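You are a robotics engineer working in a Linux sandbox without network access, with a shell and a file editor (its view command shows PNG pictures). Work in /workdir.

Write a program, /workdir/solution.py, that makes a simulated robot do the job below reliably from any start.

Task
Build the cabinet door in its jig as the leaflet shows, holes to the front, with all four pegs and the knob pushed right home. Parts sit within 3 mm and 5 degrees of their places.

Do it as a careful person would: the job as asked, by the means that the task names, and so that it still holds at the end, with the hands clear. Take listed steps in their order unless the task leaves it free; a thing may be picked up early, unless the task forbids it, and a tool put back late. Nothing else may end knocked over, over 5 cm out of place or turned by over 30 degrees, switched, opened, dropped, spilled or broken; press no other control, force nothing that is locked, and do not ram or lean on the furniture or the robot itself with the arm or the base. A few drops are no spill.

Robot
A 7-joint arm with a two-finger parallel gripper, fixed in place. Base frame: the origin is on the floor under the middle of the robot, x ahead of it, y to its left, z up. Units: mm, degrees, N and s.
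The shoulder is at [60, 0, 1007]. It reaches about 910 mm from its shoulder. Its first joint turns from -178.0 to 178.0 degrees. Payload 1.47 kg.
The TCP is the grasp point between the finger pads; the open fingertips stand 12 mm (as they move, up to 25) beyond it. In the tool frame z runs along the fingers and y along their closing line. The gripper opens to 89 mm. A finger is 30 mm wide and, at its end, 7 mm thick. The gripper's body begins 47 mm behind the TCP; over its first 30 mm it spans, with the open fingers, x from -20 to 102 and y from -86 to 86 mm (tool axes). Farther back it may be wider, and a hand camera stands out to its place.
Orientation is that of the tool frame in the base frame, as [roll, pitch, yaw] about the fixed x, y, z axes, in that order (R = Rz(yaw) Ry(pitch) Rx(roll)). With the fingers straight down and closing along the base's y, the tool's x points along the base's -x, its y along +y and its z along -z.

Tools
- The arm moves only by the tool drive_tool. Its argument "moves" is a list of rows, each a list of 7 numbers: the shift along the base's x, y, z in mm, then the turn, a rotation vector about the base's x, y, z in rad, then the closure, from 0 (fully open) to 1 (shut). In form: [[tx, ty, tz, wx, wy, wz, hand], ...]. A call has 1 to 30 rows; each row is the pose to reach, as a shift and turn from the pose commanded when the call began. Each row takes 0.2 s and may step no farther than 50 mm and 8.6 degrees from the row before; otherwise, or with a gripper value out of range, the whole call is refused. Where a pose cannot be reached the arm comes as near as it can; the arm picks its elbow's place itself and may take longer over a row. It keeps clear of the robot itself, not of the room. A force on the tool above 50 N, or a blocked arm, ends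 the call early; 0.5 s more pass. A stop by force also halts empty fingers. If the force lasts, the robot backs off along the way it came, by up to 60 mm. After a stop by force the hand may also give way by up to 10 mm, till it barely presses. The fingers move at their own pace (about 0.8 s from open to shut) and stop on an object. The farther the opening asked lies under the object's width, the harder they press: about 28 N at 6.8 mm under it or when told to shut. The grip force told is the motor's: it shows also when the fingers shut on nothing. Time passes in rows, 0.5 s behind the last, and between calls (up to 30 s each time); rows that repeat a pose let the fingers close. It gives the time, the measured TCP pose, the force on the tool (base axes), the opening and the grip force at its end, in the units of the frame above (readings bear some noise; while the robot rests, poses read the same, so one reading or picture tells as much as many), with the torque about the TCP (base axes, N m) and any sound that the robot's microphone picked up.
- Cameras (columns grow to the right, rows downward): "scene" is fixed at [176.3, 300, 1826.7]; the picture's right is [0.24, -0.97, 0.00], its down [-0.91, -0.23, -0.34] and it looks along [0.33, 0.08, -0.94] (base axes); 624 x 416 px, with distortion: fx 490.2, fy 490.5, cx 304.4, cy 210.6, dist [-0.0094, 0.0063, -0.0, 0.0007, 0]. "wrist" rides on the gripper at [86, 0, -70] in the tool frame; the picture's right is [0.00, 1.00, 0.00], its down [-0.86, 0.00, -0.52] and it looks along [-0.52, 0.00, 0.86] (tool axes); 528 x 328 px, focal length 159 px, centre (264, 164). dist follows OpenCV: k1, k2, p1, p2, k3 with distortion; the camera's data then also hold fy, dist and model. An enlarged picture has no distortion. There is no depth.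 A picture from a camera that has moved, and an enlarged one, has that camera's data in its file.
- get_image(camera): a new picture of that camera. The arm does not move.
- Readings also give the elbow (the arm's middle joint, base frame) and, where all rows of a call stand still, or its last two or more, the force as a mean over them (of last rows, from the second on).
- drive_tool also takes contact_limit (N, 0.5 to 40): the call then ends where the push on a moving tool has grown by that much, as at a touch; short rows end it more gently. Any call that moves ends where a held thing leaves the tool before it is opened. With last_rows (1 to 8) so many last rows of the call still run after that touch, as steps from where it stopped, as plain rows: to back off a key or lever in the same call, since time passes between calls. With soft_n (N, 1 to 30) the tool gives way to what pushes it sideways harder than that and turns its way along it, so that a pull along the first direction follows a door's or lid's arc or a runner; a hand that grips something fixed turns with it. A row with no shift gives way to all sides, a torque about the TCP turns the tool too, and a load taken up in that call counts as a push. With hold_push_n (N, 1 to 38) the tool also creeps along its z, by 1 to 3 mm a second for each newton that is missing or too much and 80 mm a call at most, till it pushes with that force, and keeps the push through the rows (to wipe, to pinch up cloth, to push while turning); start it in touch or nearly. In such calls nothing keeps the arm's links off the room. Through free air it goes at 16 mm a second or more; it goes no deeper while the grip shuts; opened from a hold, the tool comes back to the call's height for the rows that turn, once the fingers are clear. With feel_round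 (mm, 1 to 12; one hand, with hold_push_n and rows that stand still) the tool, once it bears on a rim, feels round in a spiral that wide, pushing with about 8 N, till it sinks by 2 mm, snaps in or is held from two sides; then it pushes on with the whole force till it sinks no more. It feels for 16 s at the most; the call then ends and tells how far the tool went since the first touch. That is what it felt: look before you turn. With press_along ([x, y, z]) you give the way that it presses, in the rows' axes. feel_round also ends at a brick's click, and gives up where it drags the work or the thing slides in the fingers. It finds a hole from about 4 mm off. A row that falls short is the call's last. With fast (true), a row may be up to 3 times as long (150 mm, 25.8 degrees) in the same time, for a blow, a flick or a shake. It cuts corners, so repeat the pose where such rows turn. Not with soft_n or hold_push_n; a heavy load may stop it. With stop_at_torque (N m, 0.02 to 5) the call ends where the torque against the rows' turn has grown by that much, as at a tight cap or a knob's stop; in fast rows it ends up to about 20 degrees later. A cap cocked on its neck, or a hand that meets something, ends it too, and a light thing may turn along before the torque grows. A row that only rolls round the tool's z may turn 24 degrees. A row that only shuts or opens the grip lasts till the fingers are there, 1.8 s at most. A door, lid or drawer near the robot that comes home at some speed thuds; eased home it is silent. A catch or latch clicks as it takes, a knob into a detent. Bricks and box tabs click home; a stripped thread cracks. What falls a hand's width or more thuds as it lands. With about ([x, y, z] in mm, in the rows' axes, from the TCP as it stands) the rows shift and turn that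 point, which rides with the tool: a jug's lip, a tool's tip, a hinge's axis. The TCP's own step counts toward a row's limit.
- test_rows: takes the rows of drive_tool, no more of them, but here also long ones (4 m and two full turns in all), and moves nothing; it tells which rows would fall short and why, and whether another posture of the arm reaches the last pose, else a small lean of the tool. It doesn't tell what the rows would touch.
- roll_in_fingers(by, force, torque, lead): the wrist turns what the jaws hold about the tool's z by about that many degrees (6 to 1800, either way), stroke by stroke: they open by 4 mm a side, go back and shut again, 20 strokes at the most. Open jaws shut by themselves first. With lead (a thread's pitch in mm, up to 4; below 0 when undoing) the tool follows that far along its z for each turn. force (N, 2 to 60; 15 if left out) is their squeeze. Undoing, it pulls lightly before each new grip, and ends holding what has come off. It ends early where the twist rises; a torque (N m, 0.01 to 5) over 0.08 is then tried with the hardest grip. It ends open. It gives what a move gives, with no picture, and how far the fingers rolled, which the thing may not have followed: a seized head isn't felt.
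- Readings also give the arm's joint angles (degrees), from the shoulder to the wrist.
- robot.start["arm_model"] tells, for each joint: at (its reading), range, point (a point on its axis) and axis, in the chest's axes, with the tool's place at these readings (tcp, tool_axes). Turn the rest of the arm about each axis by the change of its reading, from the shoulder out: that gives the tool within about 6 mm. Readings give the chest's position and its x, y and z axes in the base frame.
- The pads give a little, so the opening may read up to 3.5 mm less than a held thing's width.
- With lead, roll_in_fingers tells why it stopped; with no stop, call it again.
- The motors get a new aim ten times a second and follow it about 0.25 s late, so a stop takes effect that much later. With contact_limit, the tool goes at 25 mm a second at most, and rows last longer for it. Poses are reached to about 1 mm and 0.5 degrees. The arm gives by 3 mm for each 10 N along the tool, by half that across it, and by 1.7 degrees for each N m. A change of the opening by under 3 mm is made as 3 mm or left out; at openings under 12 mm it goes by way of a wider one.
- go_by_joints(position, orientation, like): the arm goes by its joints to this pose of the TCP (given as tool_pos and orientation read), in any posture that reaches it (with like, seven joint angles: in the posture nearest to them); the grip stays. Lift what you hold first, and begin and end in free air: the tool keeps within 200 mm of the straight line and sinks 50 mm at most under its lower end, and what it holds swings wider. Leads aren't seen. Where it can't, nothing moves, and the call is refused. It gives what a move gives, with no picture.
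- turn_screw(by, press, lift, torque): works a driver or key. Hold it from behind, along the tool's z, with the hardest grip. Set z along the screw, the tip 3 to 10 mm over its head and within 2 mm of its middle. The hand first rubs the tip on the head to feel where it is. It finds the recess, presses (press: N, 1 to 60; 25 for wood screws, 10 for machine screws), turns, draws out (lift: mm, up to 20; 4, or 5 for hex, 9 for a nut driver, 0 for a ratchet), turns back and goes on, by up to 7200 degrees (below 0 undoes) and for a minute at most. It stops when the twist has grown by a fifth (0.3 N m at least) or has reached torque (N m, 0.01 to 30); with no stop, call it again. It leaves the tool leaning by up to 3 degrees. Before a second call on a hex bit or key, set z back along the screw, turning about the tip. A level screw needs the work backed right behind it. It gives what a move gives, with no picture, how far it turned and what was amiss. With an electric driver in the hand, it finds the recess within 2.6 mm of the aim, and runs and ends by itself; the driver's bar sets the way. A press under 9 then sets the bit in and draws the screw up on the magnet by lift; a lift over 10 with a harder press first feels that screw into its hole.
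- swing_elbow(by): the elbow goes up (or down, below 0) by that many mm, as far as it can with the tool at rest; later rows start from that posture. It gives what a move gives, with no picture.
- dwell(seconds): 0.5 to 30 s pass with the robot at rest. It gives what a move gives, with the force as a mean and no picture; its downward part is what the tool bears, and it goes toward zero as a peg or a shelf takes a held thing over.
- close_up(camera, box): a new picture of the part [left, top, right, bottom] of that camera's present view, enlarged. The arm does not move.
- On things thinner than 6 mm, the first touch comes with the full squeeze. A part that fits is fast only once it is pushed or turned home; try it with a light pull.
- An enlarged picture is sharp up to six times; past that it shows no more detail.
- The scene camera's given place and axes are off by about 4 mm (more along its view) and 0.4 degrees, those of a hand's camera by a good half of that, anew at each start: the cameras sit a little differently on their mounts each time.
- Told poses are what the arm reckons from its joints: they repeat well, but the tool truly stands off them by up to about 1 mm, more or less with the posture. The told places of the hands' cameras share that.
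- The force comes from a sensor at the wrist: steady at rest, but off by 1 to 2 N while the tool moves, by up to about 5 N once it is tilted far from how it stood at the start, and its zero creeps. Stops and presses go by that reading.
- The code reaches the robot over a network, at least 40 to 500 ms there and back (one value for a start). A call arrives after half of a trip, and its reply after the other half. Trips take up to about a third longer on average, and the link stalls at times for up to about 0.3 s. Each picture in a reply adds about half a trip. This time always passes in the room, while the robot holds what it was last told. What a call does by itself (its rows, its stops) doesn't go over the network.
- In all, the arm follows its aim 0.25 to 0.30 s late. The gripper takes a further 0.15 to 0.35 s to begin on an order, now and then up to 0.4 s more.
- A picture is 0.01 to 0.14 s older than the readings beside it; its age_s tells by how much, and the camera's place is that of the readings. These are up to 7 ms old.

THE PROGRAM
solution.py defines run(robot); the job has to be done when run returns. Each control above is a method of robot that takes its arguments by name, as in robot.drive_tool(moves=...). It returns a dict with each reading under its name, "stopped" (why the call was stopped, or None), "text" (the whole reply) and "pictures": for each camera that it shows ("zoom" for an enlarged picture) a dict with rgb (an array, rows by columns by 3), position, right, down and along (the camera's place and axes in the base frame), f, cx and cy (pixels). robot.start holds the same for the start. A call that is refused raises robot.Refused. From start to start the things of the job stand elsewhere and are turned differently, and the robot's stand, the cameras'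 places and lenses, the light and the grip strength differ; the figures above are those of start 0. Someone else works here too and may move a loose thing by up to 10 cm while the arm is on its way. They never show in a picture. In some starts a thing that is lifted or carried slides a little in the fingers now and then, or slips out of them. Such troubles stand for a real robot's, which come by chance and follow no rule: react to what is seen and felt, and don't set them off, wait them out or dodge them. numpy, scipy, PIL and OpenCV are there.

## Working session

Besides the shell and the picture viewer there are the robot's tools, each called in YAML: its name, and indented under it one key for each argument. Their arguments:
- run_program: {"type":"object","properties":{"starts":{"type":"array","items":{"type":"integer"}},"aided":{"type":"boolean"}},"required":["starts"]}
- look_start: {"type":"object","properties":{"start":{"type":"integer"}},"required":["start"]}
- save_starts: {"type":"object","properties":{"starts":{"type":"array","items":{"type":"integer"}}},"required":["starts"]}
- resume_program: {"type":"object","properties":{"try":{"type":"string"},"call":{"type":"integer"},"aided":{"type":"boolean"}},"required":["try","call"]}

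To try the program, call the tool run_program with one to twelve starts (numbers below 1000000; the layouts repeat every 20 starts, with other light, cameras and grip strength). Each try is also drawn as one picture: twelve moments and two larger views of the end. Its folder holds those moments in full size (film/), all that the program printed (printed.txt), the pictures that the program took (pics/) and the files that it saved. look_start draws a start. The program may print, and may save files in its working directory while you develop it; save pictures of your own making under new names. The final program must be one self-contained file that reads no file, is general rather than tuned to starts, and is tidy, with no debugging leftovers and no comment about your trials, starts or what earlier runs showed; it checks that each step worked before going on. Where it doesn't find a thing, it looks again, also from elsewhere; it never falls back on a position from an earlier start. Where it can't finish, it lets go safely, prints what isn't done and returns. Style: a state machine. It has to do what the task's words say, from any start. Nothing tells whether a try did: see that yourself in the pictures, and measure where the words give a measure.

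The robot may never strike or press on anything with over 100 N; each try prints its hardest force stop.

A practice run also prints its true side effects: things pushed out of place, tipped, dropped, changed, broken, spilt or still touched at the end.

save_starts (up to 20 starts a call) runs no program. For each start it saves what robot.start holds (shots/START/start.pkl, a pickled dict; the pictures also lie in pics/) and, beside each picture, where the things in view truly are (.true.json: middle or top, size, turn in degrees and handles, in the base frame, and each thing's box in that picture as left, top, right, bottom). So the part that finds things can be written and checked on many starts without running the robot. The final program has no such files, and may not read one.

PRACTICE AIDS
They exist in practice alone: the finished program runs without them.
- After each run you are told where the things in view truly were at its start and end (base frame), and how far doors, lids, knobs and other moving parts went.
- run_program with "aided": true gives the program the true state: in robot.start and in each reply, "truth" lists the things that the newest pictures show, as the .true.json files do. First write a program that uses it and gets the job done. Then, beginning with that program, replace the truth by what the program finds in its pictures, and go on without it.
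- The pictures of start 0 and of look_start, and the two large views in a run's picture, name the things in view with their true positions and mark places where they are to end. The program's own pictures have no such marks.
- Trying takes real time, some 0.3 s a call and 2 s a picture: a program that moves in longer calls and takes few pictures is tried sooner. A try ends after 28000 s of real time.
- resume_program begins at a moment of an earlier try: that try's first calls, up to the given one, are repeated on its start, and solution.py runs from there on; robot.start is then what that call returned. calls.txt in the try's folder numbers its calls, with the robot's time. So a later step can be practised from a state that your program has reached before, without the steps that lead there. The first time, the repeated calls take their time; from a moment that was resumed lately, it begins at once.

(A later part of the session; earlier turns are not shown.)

```bash
cd /workdir && cat src/70_build*
```

```text
# ---------------------------------------------------------------------------
# The job, as a state machine: each state returns the next one
# ---------------------------------------------------------------------------

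# The hand's poses on the jig for measuring it; and for looking over the bench, with the x of each picture's middle.
CLOSE_STATIONS = [shift(120, -50, 170) @ downward(180, -25), shift(0, -20, 150) @ downward(180),
                  shift(-60, 0, 170) @ downward(-90)]
FRONT_STATION = shift(0, -140, 200) @ downward(0, 25)
TOURS = [[(shift(40, -120, 310) @ downward(180, -25), (60, -230, 350)),
          (shift(0, 20, 320) @ downward(180), (-150, 150)),
          (shift(-120, -230, 255) @ downward(-50, 20), (-230, 60)),
          (shift(300, -230, 255) @ downward(50, 20), (0, 320))],
         [(shift(-330, -60, 280) @ downward(90), (-330, -100)),
          (shift(-100, 60, 320) @ downward(-120), (-200, 100)),
          (shift(200, 40, 320) @ downward(150), (100, 400)),
          (shift(60, -150, 290) @ downward(90), (-60, 200)),
          (shift(440, -130, 270) @ downward(120), (250, 500))]]


class Builder:
    ROUNDS = 20     # how often one step may be taken up anew
    SEARCHES = 5    # how often the bench is searched for one step
    # For each look at a fitted part: how proud a peg may then stand, and the force of the press that else follows.
    CHECKS = [(0.7, 22), (1.3, 32), (2.0, 32), (2.5, 0)]
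    # Where a part is tried in its opening: how far along the jig and how far across it.
    TRIES = [(0, 0), (0, -1.4), (0, 1.4), (1.5, 0), (-1.5, 0), (3, 0), (-3, 0)]
    SWINGS = [0, 0, 3, -3, 6, -6]   # how a panel may hang askew unseen, for each attempt

    def __init__(self, robot):
        self.arm = Arm(robot)
        self.eyes = Eyes(robot, self.arm)
        self.steps = leaflet()
        self.bench = self.step = self.planner = self.plan = None
        self.rounds = self.searches = 0
        self.checks = []    # those that are left for a part that has been let go in its berth

    def run(self):
        state = self.find_jig
        while state:
            try:
                state = state()
            except Trouble as trouble:
                print(f'{state.__name__}: {trouble}')
                self.rounds += 1
                remedy = self.trace_slip if isinstance(trouble, Slip) else self.recover
                state = remedy if self.rounds < self.ROUNDS else self.give_up

    # -- Finding things --

    def find_jig(self):
        """Look for the jig where the scene camera looks, then beside that."""
        scene, self.bench = self.eyes.whole['scene'].pose, None
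        bearing = heading(scene[:3, 3] + scene[:3, 2] * (BENCH_TOP - scene[2, 3]) / scene[2, 2])
        aside = (0, -40, 40, -80, 80)[self.rounds % 5]
        area = patch(turn(Z, bearing + aside - 90) @ shift(0, 560, BENCH_TOP), span(1100), span(700))
        self.arm.travel(area.pose @ shift(0, -20, 330) @ downward(180, -20), [Thing(area.shape, shift(z=270) @ area.pose)])
        view = self.eyes.look('wrist', apply(area.pose, box_corners(span(1100), span(700), [0])))
        view.learn_grey()
        if not (jig := find_level([view], JIG, area, [])):
            raise Trouble('the jig was not found')
        jig.pose = shift(*jig.place[:2], BENCH_TOP) @ turn(Z, heading(jig.pose[:3, 0]))
        self.bench = Bench(jig, self.steps)
        return self.calibrate

    def calibrate(self):
        """Measure the jig, and with it how the wrist camera sits."""
        jig, views = self.bench.jig, []
        for station in CLOSE_STATIONS:
            self.stand_at(station)
            views += [self.look_over('wrist', span(170, x), [-40, 45], [0, 80]) for x in (-85, 85)]
        doubts = {jig: doubt([3, 3, 0], [0, 0, 0.6]), views[0].mount: doubt([2, 2, 3], 0.3)}
        if measure(views, [jig], [], doubts, 10).support < 0.4:
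            raise Trouble('the jig could not be measured')
        self.bench = Bench(jig, self.steps)
        return self.choose

    def look_around(self):
        """Look over the bench from several sides, and from others if that was in vain."""
        bench, views = self.bench, []
        for station, middles in TOURS[self.searches % len(TOURS)]:
            self.stand_at(shift(self.searches // 2 * 70) @ station)
            self.arm.set_gap(FULL_GAP)
            here = [self.look_over('wrist', span(360, x), [-215, 100]) for x in middles]
            if not views and not self.searches:
                here[0].learn_grey()
            mount = copy.copy(here[0].mount)    # the arm errs a little, in each posture in its own way
            for view in here:
                view.mount = mount
            views += here
        self.searches += 1
        if not bench.find_fixtures(views):
            raise Trouble('the racks were not found')
        above = [self.look_over('scene', span(360, x), [-215, 100]) for x in (-170, 150)]
        above[0].learn_grey()
        measure(above, bench.things(), bench.things(), {above[0].mount: doubt([3, 3, 6], 0.35)}, 22)
        bench.take_stock(views + above)
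        return self.choose

    # -- One step of the leaflet --

    def choose(self):
        step = next((step for step in self.steps if not step.part), None)
        if not step:
            return self.inspect
        if step is not self.step:
            self.step, self.rounds, self.searches = step, 0, 0
        self.rounds += 1
        self.planner, self.plan = Planner(self.arm, self.bench, step), None
        if self.rounds >= self.ROUNDS:
            return self.give_up
        if self.bench.stock(step.kind):
            return self.approach
        return self.look_around if self.searches < self.SEARCHES else self.give_up

    def approach(self):
        """Hover before a part and make sure of where it lies."""
        self.plan = self.planner.plan()
        for _ in range(4):
            part = self.plan.part
            if self.arm.gap > self.plan.gap + 3:
                self.arm.narrow(self.plan.gap, self.bench.obstacles())
            self.go(self.plan.hover)
            if not self.bench.confirm([self.eyes.look('wrist', part.corners, 12)], part):
                return self.look_around
            self.plan = self.planner.plan()
            distance, angle = apart(self.arm.aim, self.plan.hover)
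            if self.plan.part is part and distance < 25 and angle < 16:
                return self.grasp if self.plan.gap else self.drag
        raise Trouble(f'the {self.step.name} could not be measured')

    def drag(self):
        """Slide a part to where the fingers have room to take it."""
        arm, plan = self.arm, self.plan
        arm.set_gap(0)
        arm.drive(plan.hover)
        arm.drive(shift(z=10) @ plan.pick, limit=6)
        if not arm.drive(shift(z=-20) @ plan.pick, pace=2, limit=4):
            arm.drive(shift(z=-5) @ arm.aim)
            arm.drive(shift(*(plan.berth.pose() - plan.start)[:3, 3]) @ arm.aim, pace=5, limit=20)
            plan.part.pose = plan.berth.pose()
        arm.drive(shift(z=40) @ arm.aim)
        return self.choose

    def grasp(self):
        arm, plan = self.arm, self.plan
        arm.set_gap(plan.gap)
        arm.drive(plan.hover)
        touched = not arm.drive(plan.pick, limit=8)
        if touched and apart(arm.aim, plan.pick)[0] > 4:
            raise Trouble('the fingers met something')
        if not touched and hand_at(shift(z=-3) @ plan.pick, plan.gap).clearance(self.bench.obstacles(plan.part), 0) < 0:
            touched = not arm.drive(shift(z=-6) @ plan.pick, pace=1, limit=4)   # feel for what the part lies on
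            if not touched:
                arm.drive(plan.pick)
        if touched:
            arm.drive(shift(z=0.7 + fingertip(plan.grip.width) - fingertip(plan.gap)) @ arm.aim)
        arm.set_gap(0)
        if not -3.8 < arm.gap - plan.grip.width < 2.5:
            raise Trouble(f'the fingers did not close on the {self.step.name} as they should')
        arm.held, arm.in_hand = plan.part, inv(arm.aim) @ plan.start
        if not arm.drive(shift(z=35) @ arm.aim, limit=38):
            arm.held = None
            raise Trouble(f'the {self.step.name} does not come up')
        return self.carry

    def carry(self):
        """Bring the part before its berth, and see how it has kept its place in the fingers."""
        porch = self.plan.berth.porch
        for stop in self.planner.stops(porch):
            with contextlib.suppress(NoWay):
                self.go(stop)
        self.go(porch @ inv(self.arm.in_hand))
        self.sight_held()
        return self.fit

    def fit(self):
        """Line the part up and put it in; if it does not go in, draw it back and measure it anew."""
        arm, berth = self.arm, self.plan.berth
        plug = berth.final and self.step.kind.plug
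        for attempt in range(5 if plug else 6 if arm.held.shape is PANEL else 2):
            self.align()
            if self.push(attempt) if plug else self.lower(attempt):
                return self.release
            back = berth.mouth + STAND_OFF + 10 - berth.proud(arm.held)
            arm.drive(shift(*(-back * berth.inward)) @ arm.aim, limit=25)
            if not plug:
                arm.drive(shift(*(berth.nominal[:3, :3] @ berth.lead)) @ arm.aim, limit=6)
            arm.rest()
            self.sight_held()
        raise Trouble(f'the {self.step.name} does not go in')

    def release(self):
        arm, part, berth = self.arm, self.plan.part, self.plan.berth
        gap = self.planner.opening(part, berth.pose(max(berth.proud(part), 0) + 3), arm.grip)
        arm.held, part.pose, self.checks = None, berth.pose(), self.CHECKS * berth.final
        arm.set_gap(gap or arm.gap + 8)
        arm.drive(arm.aim @ shift(z=-HOVER), 15)
        if berth.final:
            return self.check
        self.bench.let_settle(part)
        return self.choose

    def check(self):
        """See that the part is right home, and press it if it is not."""
        part, berth = self.plan.part, self.plan.berth
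        tolerance, force = self.checks[0]
        there = self.sight_seated() or self.feel_seated()
        silent = part.shape is KNOB and force and not self.arm.snapped
        self.step.done = there and berth.proud(part) < {PEG: tolerance, PANEL: 4}.get(part.shape, 2.2) and not silent
        if there and force and not self.step.done:
            del self.checks[0]
            self.press(force)
            return self.check
        self.checks = []
        if there and not (self.step.done or self.step.kind.plug):
            raise Trouble(f'the {self.step.name} does not go right home')
        self.bench.loose.remove(part)
        if not there:
            raise Trouble(f'the {self.step.name} is not in its place')
        self.step.part, part.pose = part, self.bench.jig.pose @ self.step.seat
        return self.choose

    # -- The ends --

    def inspect(self):
        """Draw the hand away, and see that the door stands true in its jig."""
        jig, door = self.bench.jig, joined(self.bench.door, self.bench.jig.pose)
        self.stand_at(FRONT_STATION)
        views = [self.look_over('wrist', span(170, x), [-40, 10], [0, 240]) for x in (-85, 85)]
        doubts = {door: doubt(0.7, [0.7, 0.1, 0.1], shift(z=50)), views[0].mount: doubt(0.7, 0.2)}
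        share = measure(views, [door, jig], [door, jig], doubts, 10).share
        off = np.abs(door.corners - apply(jig.pose, door.shape.corners)).max()
        left = [f'the {step.name} is not right home' for step in self.steps if not step.done]
        left += ['the door does not stand true in its jig'] * bool(share < SEEN or off > 3)
        print('Not done: ' + '; '.join(left) if left else 'The door is built.')

    def trace_slip(self):
        """Find out where a part is that has left the fingers: in its berth, or else somewhere on the bench."""
        berth = self.plan.berth
        self.back_off()
        self.checks = self.CHECKS * bool(berth.final and berth.holds(self.plan.part) and self.feel_seated())
        return self.check if self.checks else self.look_around

    def recover(self):
        """Get clear after a trouble, and go on from what is then seen."""
        arm, plan = self.arm, self.plan
        if not self.step:
            return self.find_jig
        if plan:
            plan.grip.cost += 5
        self.back_off()
        if self.checks:
            return self.check
        if arm.held and (plan := self.planner.plan_anew(plan.berth)):
            self.plan, arm.in_hand = plan, inv(plan.grip.pose)
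            return self.carry
        self.let_go()
        return self.look_around

    def give_up(self):
        print('Not done:', ', '.join(step.name for step in self.steps if not step.done) or 'the last look at the door')
        for means in (self.back_off, self.let_go, lambda: self.stand_at(TOURS[0][0][0])) if self.step else ():
            with contextlib.suppress(Trouble):
                means()

    # -- Means --

    def go(self, pose):
        self.arm.travel(pose, self.bench.obstacles(but=self.arm.held))

    def stand_at(self, station):
        """Go to a pose on the jig, or as near to it as the arm reaches with ease and the things leave room."""
        pose = self.bench.jig.pose @ station
        for _ in range(12):
            if hand_at(pose, FULL_GAP).clearance(self.bench.obstacles(), 20) < 20:
                pose = shift(z=20) @ pose
            elif not any(strain < 45 for strain, _ in self.arm.kinematics.postures(pose)):
                pose = shift(*(25 * np.sign(450 - np.linalg.norm(pose[:2, 3])) * unit(pose[:2, 3]))) @ pose
            else:
                break
        self.go(pose)

    def look_over(self, camera, x, y, z=(0,)):
        return self.eyes.look(camera, apply(self.bench.jig.pose, box_corners(x, y, z)))

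    def back_off(self):
        """Draw the hand back from what it touches, with what it holds."""
        arm = self.arm
        if not arm.held and arm.closure == 1:
            arm.set_gap(arm.gap + 13)
        if arm.clearance(arm.aim, self.bench.obstacles(but=arm.held), arm.ROOM) < arm.ROOM:
            way = arm.aim[:3, 2]
            if arm.held:
                berth = self.plan.berth
                way = berth.inward if berth.holds(arm.held, 2 * STAND_OFF) else -Z
            with contextlib.suppress(Trouble):
                arm.drive(shift(*(-50 * way)) @ arm.aim, limit=25)

    def let_go(self):
        """Lower what is in the hand onto a free place of the bench, however it sits in the fingers."""
        arm, bench, part = self.arm, self.bench, self.arm.held
        if not part:
            return
        for _, berth in self.planner.spare_places(part, turned_like(inv(bench.jig.pose) @ part.pose))[:8]:
            with contextlib.suppress(Trouble):
                self.go(berth.pose(50) @ inv(arm.in_hand))
                break
        with contextlib.suppress(Trouble):
            arm.drive(shift(z=BENCH_TOP - 20 - part.corners[:, 2].min()) @ arm.aim, limit=5)
        arm.held = None
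        bench.let_settle(part)
        self.back_off()

    def sight(self, part, sure, unsure, strays, more_views=()):
        """Measure a part together with the host of its berth; return the share of its edges that was found.

        It is sought where it should be, with little and with much doubt, then from stray (trust, pose, doubt)."""
        bench, berth, expected = self.bench, self.plan.berth, part.pose
        depths = apply(inv(berth.host.pose), part.corners) @ berth.way
        views = [self.eyes.look('scene', part.corners, 35), self.eyes.look('wrist', part.corners, 20), *more_views]
        if np.ptp(depths) > 100:
            views.append(self.eyes.look('wrist', part.corners[depths > depths.max() - 10], 30))
        scene, things = views[0], [thing for thing in bench.things(but=part)
                                   if thing not in bench.door and thing.shape is not berth.host.shape] + [berth.host]

        def attempt(trust, pose, spread, reach):
            part.pose, berth.host.pose, scene.mount = pose, berth.nominal, copy.copy(self.eyes.mounts['scene'])
            doubts = {part: spread, berth.host: doubt([0.9, 0.5, 0.6], [0.6, 0.05, 0.1], shift(z=60)),
                      scene.mount: doubt(1.2, 0.1, inv(scene.pose) @ pose)}
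            share = measure(views, [part, berth.host], [part, *things], doubts, reach).share
            return trust * share, share, part.pose, berth.host.pose

        far = 10 + part.shape.radius / 15
        results = [attempt(1.05 + 1.6 / part.shape.radius, expected, sure, 5), attempt(1, expected, unsure, far)]
        if strays and (max(map(first, results)) < 0.68 or part.shape is PANEL):
            swarm = Swarm(views, part.shape, things)
            results += [attempt(*stray, far / 2) for stray in strays(swarm)]
            results = [(odds * (0.3 + swarm.colour(pose[None], swarm.inner)[0, 0]), share, pose, host)
                       for odds, share, pose, host in results]
        _, share, part.pose, berth.host.pose = max(results, key=first)
        return share

    def sight_held(self, slid=True):
        """Measure the part in the hand, which may have `slid` or swung in the fingers; tell how far it did."""
        arm, part = self.arm, self.arm.held
        expected, pads = part.pose, inv(arm.in_hand) @ shift(z=15)

        def strays(swarm):
            steps = 14 * CHANCE.normal(size=(2, 3000, 3))
            sunk = [expected @ pads @ shift(*(-far * arm.pose[2, :3] * (X + Z))) for far in (7, 17, 27, 37)]
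            swung = sunk[0] @ nudges(steps[0] * (X + Z), steps[1] * Y) @ inv(pads)
            plumb = doubt(0.5 + 3.5 * np.abs(expected[2, :3]), [0.3, 1, 0.3], shift(*pads[:3, 3]))
            return ([(1.03, pose @ inv(pads), plumb) for pose in sunk]
                    + [(0.9, pose, unsure / 2) for pose in swarm.climb(swung, False, arm.pose[:3, 1])[:4]])

        sure = doubt(0.35, 0.25, pads)
        unsure = doubt([4, 0.5, 4], [0.3, 3, 0.3], pads) if slid else sure
        share = self.sight(part, sure, unsure, strays if slid and not self.step.kind.plug else None)
        if share < (0.22 if part.shape is KNOB else 0.33):
            part.pose = expected
            raise Trouble(f'the {self.step.name} is not seen in the fingers')
        arm.in_hand = inv(arm.pose) @ part.pose
        return np.abs(part.corners - apply(expected, part.shape.corners)).max()

    def sight_seated(self):
        """Measure the part that has been put into its berth; tell whether it is there."""
        part, berth = self.plan.part, self.plan.berth
        along, mouth = np.abs(berth.way), shift(*(part.shape.high * berth.way / 2))
        unsure = doubt(0.5 + 4 * along, min(3, 50 / part.shape.radius) * (1.1 - along), mouth)
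        views = []
        if self.step.kind.plug:     # from straight ahead, a plug that sags looks like one that stands proud
            views.append(self.eyes.look('wrist', part.corners, 20))
            with contextlib.suppress(Trouble):
                self.arm.drive(shift(*-70 * np.sign(berth.seat[0, 3]) * berth.nominal[:3, 0]) @ self.arm.aim, limit=6)
        outs = [(0.82, berth.pose(out), unsure / 2) for out in (0, 6, 12, 18)]
        share = self.sight(part, doubt(0.4 + 1.5 * along, 0.3), unsure, lambda _: outs, views)
        return share > (0.48 if part.shape is PEG else 0.3)

    def align(self):
        """Line the part up before its opening. A panel is seen edge-on, which tells little in front of other wood."""
        arm, berth = self.arm, self.plan.berth
        for _ in range(3):
            left = arm.aim
            if berth.final and self.planner.placing_cost(arm.held, arm.grip, berth) == np.inf:
                raise Trouble(f'the {self.step.name} has slid too far in the fingers')
            arrived = arm.drive(berth.pose(berth.mouth + STAND_OFF) @ inv(arm.in_hand), limit=6)
            if not arrived:
                arm.drive(left, limit=15)
            arm.rest()
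            if self.sight_held(arm.held.shape is not PANEL) < 1.2 and arrived:
                break

    def lower(self, attempt):
        """Lower the part into its berth, trying a little to each side where it meets a rim; tell whether it is in."""
        arm, part, berth = self.arm, self.plan.part, self.plan.berth
        short = min(self.planner.shortfall(part, arm.grip, berth), (0.7 if berth.early else 0.25) * berth.mouth)
        swing = shift(z=part.shape.high[2]) @ turn(Y, self.SWINGS[attempt]) @ shift(z=-part.shape.high[2])
        seated = berth.pose(short or (-3 if berth.mouth else -0.5)) @ swing @ inv(arm.in_hand)
        for x, y in self.TRIES:
            goal = shift(*(berth.nominal[:3, :2] @ [x, y])) @ seated
            arm.drive(shift(z=(arm.aim - goal)[2, 3]) @ goal, limit=6)
            arm.drive(goal, pace=1.5, limit=5)
            if berth.proud(part) < short + (5 if berth.mouth else 9):
                return True
            arm.drive(shift(z=4) @ arm.aim)
            arm.rest()
        return berth.proud(part) < short + berth.mouth / 4

    def push(self, attempt):
        """Push the plug in the hand into its hole; tell whether it went in."""
        arm, part, berth = self.arm, self.plan.part, self.plan.berth
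        aside = shift(*(berth.nominal[:3, [0, 2]] @ self.TRIES[attempt]))
        arm.drive(aside @ berth.pose(berth.mouth + STAND_OFF) @ inv(arm.in_hand), limit=6)
        idle = arm.force
        arm.drive(aside @ berth.pose(-3) @ inv(arm.in_hand), limit=6)
        if berth.proud(part) + berth.give > berth.mouth - 6:
            arm.shove(berth.inward, 10 + 2 * attempt, berth.proud(part) + berth.give, idle)
        if berth.proud(part) + 0.8 * berth.give > berth.mouth - 4:
            return False
        arm.shove(berth.inward, 19, berth.proud(part) + berth.give + 3, idle)
        return True

    @contextlib.contextmanager
    def fingertips(self, out):
        """Set the shut fingers `out` mm before the head of the part in the berth, and take them away afterward."""
        arm, berth, kind = self.arm, self.plan.berth, self.step.kind
        heads = yawed([kind.head.pose], 1 if kind.plug else 4)
        head = min(heads, key=lambda head: self.planner.strain(berth.pose(out) @ head @ shift(z=-HOVER / 2)))
        tip = apply(head, [-15 * kind.plug, 0, fingertip(0)])
        aside = apply(self.plan.part.pose, tip) - apply(berth.pose(), tip)
        before = shift(*aside) @ berth.pose(out) @ head
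        arm.narrow(0, self.bench.obstacles())
        self.go(before @ shift(z=-HOVER / 2))
        arm.drive(before, limit=6)
        yield
        arm.drive(before, 5)
        arm.drive(before @ shift(z=-HOVER / 2), 15)
        arm.set_gap(30)

    def feel_seated(self):
        """Feel for the part in its berth; tell whether it is there."""
        arm, part, berth = self.arm, self.plan.part, self.plan.berth
        part.pose = berth.pose()
        with self.fingertips(22):
            start = arm.pose
            touched = not arm.drive(shift(*(31 * berth.inward)) @ arm.aim, pace=2, limit=3.5)
            part.pose = berth.pose(23 + berth.give / 5 - (arm.pose - start)[:3, 3] @ berth.inward)
        return touched

    def press(self, force):
        """Press the part in the berth home."""
        berth = self.plan.berth
        with self.fingertips(8):
            self.arm.shove(berth.inward, force, berth.proud(self.plan.part) + berth.give + 15, self.arm.force)


def run(robot):
    Builder(robot).run()
```

```bash
cd /workdir && cat src/65_plan.py
```

```text
# ---------------------------------------------------------------------------
# Planning: which part to take, in which grip, and where to put it
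# ---------------------------------------------------------------------------

HOVER = 60.0        # how far behind a grip the hand stops to look
STAND_OFF = 7.0     # how far before an opening a part is lined up
SPARE_PLACES = list(itertools.product((100, 30, 0, -30, -100), (-110, -95, -125, -80, -140, -155)))   # before the jig


@dataclass(eq=False)
class Berth:
    """A place for a part, and the way into it, in the axes of the thing that takes it."""

    host: Thing
    seat: np.ndarray
    way: np.ndarray
    mouth: float            # how far from the seat the part has to enter
    lead: np.ndarray        # from where it is brought before the mouth
    final: bool = False     # it is the part's place in the door
    early: float = 0.0      # how far before the seat the part may be let go

    def __post_init__(self):
        self.nominal = self.host.pose

    def pose(self, out=0.0):
        return self.host.pose @ shift(*(-out * self.way)) @ self.seat

    @property
    def inward(self):
        return self.host.pose[:3, :3] @ self.way

    @property
    def porch(self):
        return self.host.pose @ shift(*(self.lead - (self.mouth + STAND_OFF) * self.way)) @ self.seat

    @property
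    def give(self):
        """How far the host yields to a push."""
        return DOOR_GIVE * (self.seat[2, 3] - 70) * self.way[1]

    def proud(self, part):
        """How far a part is from being right in."""
        return (self.seat[:3, 3] - apply(inv(self.host.pose), part.place)) @ self.way

    def holds(self, part, slack=0.0):
        """Whether a part is in the mouth, or within `slack` mm of it."""
        return apart(part.pose, self.pose())[0] < self.mouth + slack


@dataclass(eq=False)
class Plan:
    part: Thing
    start: np.ndarray       # the part's pose, among those that its symmetry allows
    grip: Grip
    tipped: bool = False    # the grip tips the part into that pose
    berth: Berth = None
    gap: float = 0.0        # the opening with which the hand comes to the part

    def pick(self):
        return self.start @ self.grip.pose

    @property
    def hover(self):
        return self.pick @ shift(z=-HOVER)


def slant_cost(tool):
    """A hand is best that closes level and points down, or else away from the robot."""
    return 20 * (1 + tool[2, 2]) + 60 * abs(tool[2, 1]) + 20 * max(0, -tool[:2, 2] @ unit(tool[:2, 3]))


def turning_cost(a, b):
    return 2 * (3 - np.sum(a[:3, :3] * b[:3, :3]))


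def moving_cost(a, b):
    turning = turning_cost(a, b)
    return turning + 3 * (turning > 0.1) + np.linalg.norm((a - b)[:3, 3]) / 30


def cheapest(options, surcharge):
    """Of (cost, option) pairs, the one that costs least with its surcharge, or (inf, None)."""
    best = (np.inf, None)
    for cost, option in sorted(options, key=first):
        if cost >= best[0]:
            break
        cost += surcharge(option)
        if cost < best[0]:
            best = (cost, option)
    return best


class Planner:
    """Plans the next move of one of the leaflet's steps."""

    def __init__(self, arm, bench, step):
        self.arm, self.bench, self.step = arm, bench, step
        self.postures, self.openings, self.failed = {}, {}, []
        door = joined(bench.door, bench.jig.pose) if bench.door else copy.copy(bench.jig)
        self.home = Berth(door, step.seat, Y if step.kind.plug else -Z, step.kind.mouth, -50 * Y, final=True)
        self.homes = [self.home]
        if step.kind.shape is PANEL:        # if it can't be lifted over the rails' tenons, it may pass between them
            self.home.early = 24
            self.homes.append(replace(self.home, mouth=118, early=18))
        if step.kind.shape is KNOB_STILE:   # with a finger under it, it can be set on the tenons' ends
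            self.homes.append(replace(self.home, early=18))

    def posture(self, pose):
        """The cost of the easiest posture that reaches a pose, and the wrist's roll in it."""
        key = (*(pose[:3, :3] * 8).round().ravel(), *(pose[:3, 3] / 6).round())
        if key not in self.postures:
            kinematics, fixed = self.arm.kinematics, [self.bench.bounds, *self.bench.door]
            self.postures[key] = min([(cost, joints[6]) for cost, joints in kinematics.postures(pose)
                                      if Limbs(kinematics, joints).clearance(fixed, 16) > 15], default=(np.inf, 0))
        return self.postures[key]

    def strain(self, pose):
        """What it costs the arm to reach a pose; infinite if it can't."""
        return max(0.0, self.posture(pose)[0] - 15) / 2 + 2 * max(0.0, 10 - self.arm.kinematics.slack(pose))

    def opening(self, part, pose, grip, rooms=(16, 10, 5)):
        """The widest useful opening with which the hand gets to and from a part at a pose, or 0."""
        tool, others = pose @ grip.pose, self.bench.obstacles(but=part)
        if tool[2, 2] > 0.1 or hand_at(tool, grip.width).clearance(others, 1) < 1:
            return 0
        others += [Thing(part.shape, pose)] * (part is not self.arm.held)
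        for room in rooms:
            gap = max(grip.width + room, 13)
            if all(hand_at(tool @ shift(z=-back), gap).clearance(others, 1) >= 1 for back in (0, 12, 30, HOVER)):
                return gap
        return 0

    def barred(self, part, poses):
        """Whether another loose part is in a part's way at one of these poses."""
        others = [other for other in self.bench.loose if other is not part]
        return any(Thing(part.shape, pose).clearance(others, 0) < -2.5 for pose in poses)

    def shortfall(self, part, grip, berth):
        """How far before its seat a part must be let go, for want of room for the hand; infinite if too far."""
        outs = np.arange(0, berth.early + 1 + 8 * (part is self.arm.held), 3)
        return next((out for out in outs if self.opening(part, berth.pose(out), grip)), np.inf)

    def placing_cost(self, part, grip, berth):
        """What it costs to bring a part into a berth; infinite if the hand can't."""
        before = berth.pose(berth.mouth + STAND_OFF) @ grip.pose
        cost = self.shortfall(part, grip, berth) if self.arm.kinematics.slack(before) > 0 else np.inf
        if cost < np.inf:
            cost += max(self.strain(berth.porch @ grip.pose), self.strain(before)) + 40 * (berth in self.homes[1:])
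        return cost + 16 * (cost < np.inf and self.strain(shift(z=25) @ before) == np.inf)

    def spare_places(self, part, attitude):
        """(room, berth) for a part on the bench, the roomiest first."""
        berths = [Berth(copy.copy(self.bench.jig), shift(x, y) @ resting(part.shape, attitude), -Z, 0, 20 * Z)
                  for x, y in SPARE_PLACES]
        rooms = [Thing(part.shape, berth.pose()).clearance(self.bench.things(but=part), 45) for berth in berths]
        return sorted(zip(rooms, berths), key=lambda entry: -entry[0])

    def free_slots(self, part):
        rack, seats = self.bench.slots(part.shape)
        others = [thing for thing in self.bench.things(but=part) if thing is not rack]
        return [Berth(copy.copy(rack), seat @ yaw, -Z, 0 if part.shape is PEG else 28, 20 * Z)
                for seat in seats for yaw in turns(Z, 2)
                if part.shape is not KNOB and Thing(part.shape, rack.pose @ seat).clearance(others, 5) >= 5]

    def ledges(self, part):
        """Berths that leave room for a finger under a part: the rails' empty rack, their tenons, or the jig's blocks."""
        if part.shape is not self.step.kind.shape or part.shape not in (PANEL, *STILES):
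            return []
        if part.shape is PANEL:
            leaning = shift(0, 42, 34) @ turn(X, -30) @ shift(0, -48, 3) @ turn(Z, 90) @ turn(X, 90)
            return [Berth(copy.copy(self.bench.fixtures[RAIL_RACK]), shift(y=y) @ leaning, -Z, 0, 20 * Z)
                    for y in (-55, -15)]
        if self.bench.door:
            return [replace(self.homes[-1], seat=self.step.seat @ turn(Z, 180), final=False)]
        leaning = shift(0, 34.5, 80) @ turn(X, -12) @ shift(0, FACE, 22.5)
        return [Berth(copy.copy(self.bench.jig), leaning @ yaw, -Z, 0, 20 * Z) for yaw in turns(Z, 2)]

    def perches(self, part):
        """Groups of berths where a part can be set down for a new grip, the best first."""
        spare = [[berth for attitude in attitudes for room, berth in self.spare_places(part, attitude)[:2] if room > 6]
                 for attitudes in self.bench.kinds[part.shape].perches]
        yield spare.pop(0) if part.shape in STILES else self.free_slots(part)
        yield from [self.ledges(part), *spare]

    def stances(self, part):
        """A part's pose; for an upright panel also that tipped toward the robot, as far as its slot lets it."""
        foot = shift(*part.place[:2], BENCH_TOP + 17) @ turned_like(self.bench.jig.pose)
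        upright = part.shape is PANEL and abs(part.pose[2, 1]) < 0.025
        return [part.pose] + [foot @ turn(X, 3.5) @ inv(foot) @ part.pose] * bool(upright)

    def _best(self, parts, grips, berths, useful=lambda berth: True):
        """The cheapest plan that takes one of the parts to one of the useful berths, or None."""
        useful = functools.lru_cache(maxsize=None)(useful)
        scene = np.array([part.pose for part in self.bench.loose]).tobytes()
        seats = [(berth.pose(), berth) for berth in berths]
        slants = {grip: [(slant_cost(seat @ grip.pose), berth) for seat, berth in seats if seat[2] @ grip.pose[:, 2] < 0.1]
                  for grip in grips}
        least = {grip: min(map(first, options)) for grip, options in slants.items() if options}

        def berth_cost(part, grip, berth):
            cost = self.placing_cost(part, grip, berth) + turning_cost(berth.pose(), self.home.pose())
            return cost if cost < np.inf and useful(berth) else np.inf

        @functools.lru_cache(maxsize=None)
        def placing(part, grip):
            return cheapest(slants[grip], lambda berth: berth_cost(part, grip, berth))

        def surcharge(plan):
            key = (scene, plan.start.tobytes(), plan.grip)
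            if key not in self.openings:
                rooms = (44, 34, 26, 20) if plan.grip.skew else (24, 18) if plan.tipped else (16, 10, 5)
                self.openings[key] = self.arm.kinematics.slack(plan.pick) > 0 and self.opening(
                    plan.part, plan.part.pose, Grip(inv(plan.part.pose) @ plan.pick, plan.grip.width), rooms)
            plan.gap = self.openings[key]
            cost, plan.berth = placing(plan.part, plan.grip) if plan.gap else (np.inf, None)
            if plan.berth:
                roll = self.posture(plan.berth.porch @ plan.grip.pose)[1] - self.posture(plan.pick)[1]
                cost += abs(roll) / 30 + 2 * max(plan.grip.width + 16 - plan.gap, 0)
                cost += max(self.strain(plan.hover), self.strain(plan.pick)) - least[plan.grip]
            return cost

        parts = [part for part in parts if not self.barred(part, [shift(z=z) @ part.pose for z in range(6, 70, 4)])]
        starts = [(part, pose @ symmetry, pose is not part.pose) for part in parts for pose in self.stances(part)
                  for symmetry in self.bench.kinds[part.shape].symmetries]
        plans = [Plan(part, start @ grip.tip, grip, tipped) for part, start, tipped in starts for grip in least
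                 if start[2] @ grip.tip @ grip.pose[:, 2] < 0.1]
        return cheapest([(plan.grip.cost + least[plan.grip] + 8 * plan.tipped + slant_cost(plan.pick)
                          + moving_cost(self.arm.pose, plan.pick), plan) for plan in plans], surcharge)[1]

    def _homeward(self, parts, groups):
        """A plan to the door, else to a perch from which one leads on, among so many groups; or None."""
        way_in = [self.home.pose(out) for out in np.arange(0, self.home.mouth + 2 * STAND_OFF, 4)]
        plan = self._best([part for part in parts if not self.barred(part, way_in)], self.step.kind.grips, self.homes)
        for part in parts:
            for rank, berths in zip(range(0 if plan else groups), self.perches(part)):
                if plan := self._via(part, berths, lambda: self._homeward([part], rank)):
                    break
        return plan

    def _leads_on(self, part, berth, sequel):
        """Whether a function finds a plan once a part has been put into a berth."""
        pose, part.pose = part.pose, berth.pose()
        self.bench.let_settle(part)
        plan, part.pose = sequel(), pose
        return plan is not None

    def _via(self, part, berths, sequel):
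        """A plan that takes a part to one of the berths, such that a function then finds a plan; or None."""
        handles = self.bench.kinds[part.shape].handles
        return self._best([part], handles, berths, lambda berth: self._leads_on(part, berth, sequel))

    def _drag(self, part):
        """A plan that slides a part under the shut fingertips to where it has the most room, or None."""
        jig, things, obstacles = self.bench.jig.pose, self.bench.things(but=part), self.bench.obstacles(but=part)

        def room(way):
            moved = Thing(part.shape, shift(*way) @ part.pose)
            return moved.clearance(things, 30) if apply(inv(jig), moved.corners)[:, 1].min() > -200 else -np.inf

        def passable(way, tool):
            return all(room(share * way) > min(room(0 * way), 0) - 1.5 and self.strain(shift(*share * way) @ tool) < 60
                       and hand_at(shift(*share * way) @ tool, 0).clearance(obstacles, 2) > 1.5
                       for share in np.linspace(0, 1, 5))

        top = shift(*part.place[:2], part.corners[:, 2].max()) @ turned_like(jig)
        tools = [top @ grip_at(-ahead * Y, downward(yaw, tilt), 0, 0, 15 * bool(tilt)).pose
                 for ahead in (0, 12) for tilt in (0, 15, 30) for yaw in (0, 90, -90, 180)]
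        ways = [far * (jig @ yaw)[:3, 0] for yaw in turns(Z, 8) for far in (15, 25, 40, 60, 90, 130)]
        gains = [(room(way) - room(0 * way) - np.linalg.norm(way) / 20, way) for way in ways]
        for (gain, way), tool in itertools.product(sorted(gains, key=first, reverse=True), tools):
            if gain > 2 and passable(way, tool) and self.strain(tool @ shift(z=-HOVER)) < 60:
                berth = Berth(copy.copy(self.bench.jig), inv(jig) @ shift(*way) @ part.pose, -Z, 0, 0 * Z)
                return Plan(part, part.pose, Grip(inv(part.pose) @ tool, 0), berth=berth)
        return None

    def _onward(self, parts):
        """A plan that brings one of the parts nearer to the door, if need be by dragging it; or None."""
        if plan := self._homeward(parts, 3):
            return plan
        for plan in filter(None, map(self._drag, parts)):
            if self._leads_on(plan.part, plan.berth, lambda: self._homeward([plan.part], 2)):
                return plan
        return None

    def plan(self):
        """Bring a part of the step's kind nearer to the door, or else move a part that is in its way."""
        parts = self.bench.stock(self.step.kind)
        if plan := self._onward(parts):
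            return plan
        seated = Thing(self.step.kind.shape, self.home.pose())
        for other in self.bench.loose:
            if other.clearance([seated] + [part for part in parts if part is not other], 45) < 45:
                for berths in self.perches(other):
                    if plan := self._via(other, berths, lambda: self._onward(parts)):
                        return plan
        if plan := next(filter(None, map(self._drag, parts)), None):
            return plan
        raise Trouble(f'there is no way to grip the {self.step.name}')

    def stops(self, porch):
        """The hand's poses on the way to a porch.

        The tray is near the bench's edge, so what is taken there goes behind it first; the knob is turned there."""
        arm, part, tray = self.arm, self.arm.held, self.bench.fixtures[TRAY]
        x, y, _ = apply(inv(tray.pose), part.place)
        if not self.bench.kinds[part.shape].plug or x < -150 or y > 30:
            return []
        place = shift(*apply(tray.pose, [min(x, 0), 45, 80]))
        ends = [(arm.pose, arm.joints[6])]
        ends += [(porch @ arm.grip.pose, self.posture(porch @ arm.grip.pose)[1])] * (part.shape is KNOB)
        stops = [(place @ turned_like(tool @ arm.in_hand) @ arm.grip.pose, roll) for tool, roll in ends]
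        return [stop for stop, roll in stops if self.strain(stop) < 15 and abs(self.posture(stop)[1] - roll) < 120
                and arm.clearance(stop, self.bench.obstacles(but=part), arm.ROOM) >= arm.ROOM]

    def plan_anew(self, failed):
        """For the part in the hand: a plan to a berth in place of a failed one, mostly for a new grip; or None."""
        arm, part = self.arm, self.arm.held
        grips = [Grip(symmetry @ arm.grip.pose, arm.gap) for symmetry in self.bench.kinds[part.shape].symmetries]
        untried = self.homes if failed.final and self.placing_cost(part, arm.grip, failed) == np.inf else []
        self.failed.append(failed.pose())
        for berths in itertools.chain([untried], self.perches(part)) if len(self.failed) < 4 else []:
            berths = [berth for berth in berths
                      if berth.final or all(apart(berth.pose(), pose)[0] > 9 for pose in self.failed)]
            options = [(slant_cost(berth.pose() @ grip.pose), Plan(part, arm.pose @ inv(grip.pose), grip, berth=berth))
                       for grip in grips for berth in berths]
            if plan := cheapest(options, lambda plan: self.placing_cost(part, plan.grip, plan.berth))[1]:
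                return plan
        return None
```

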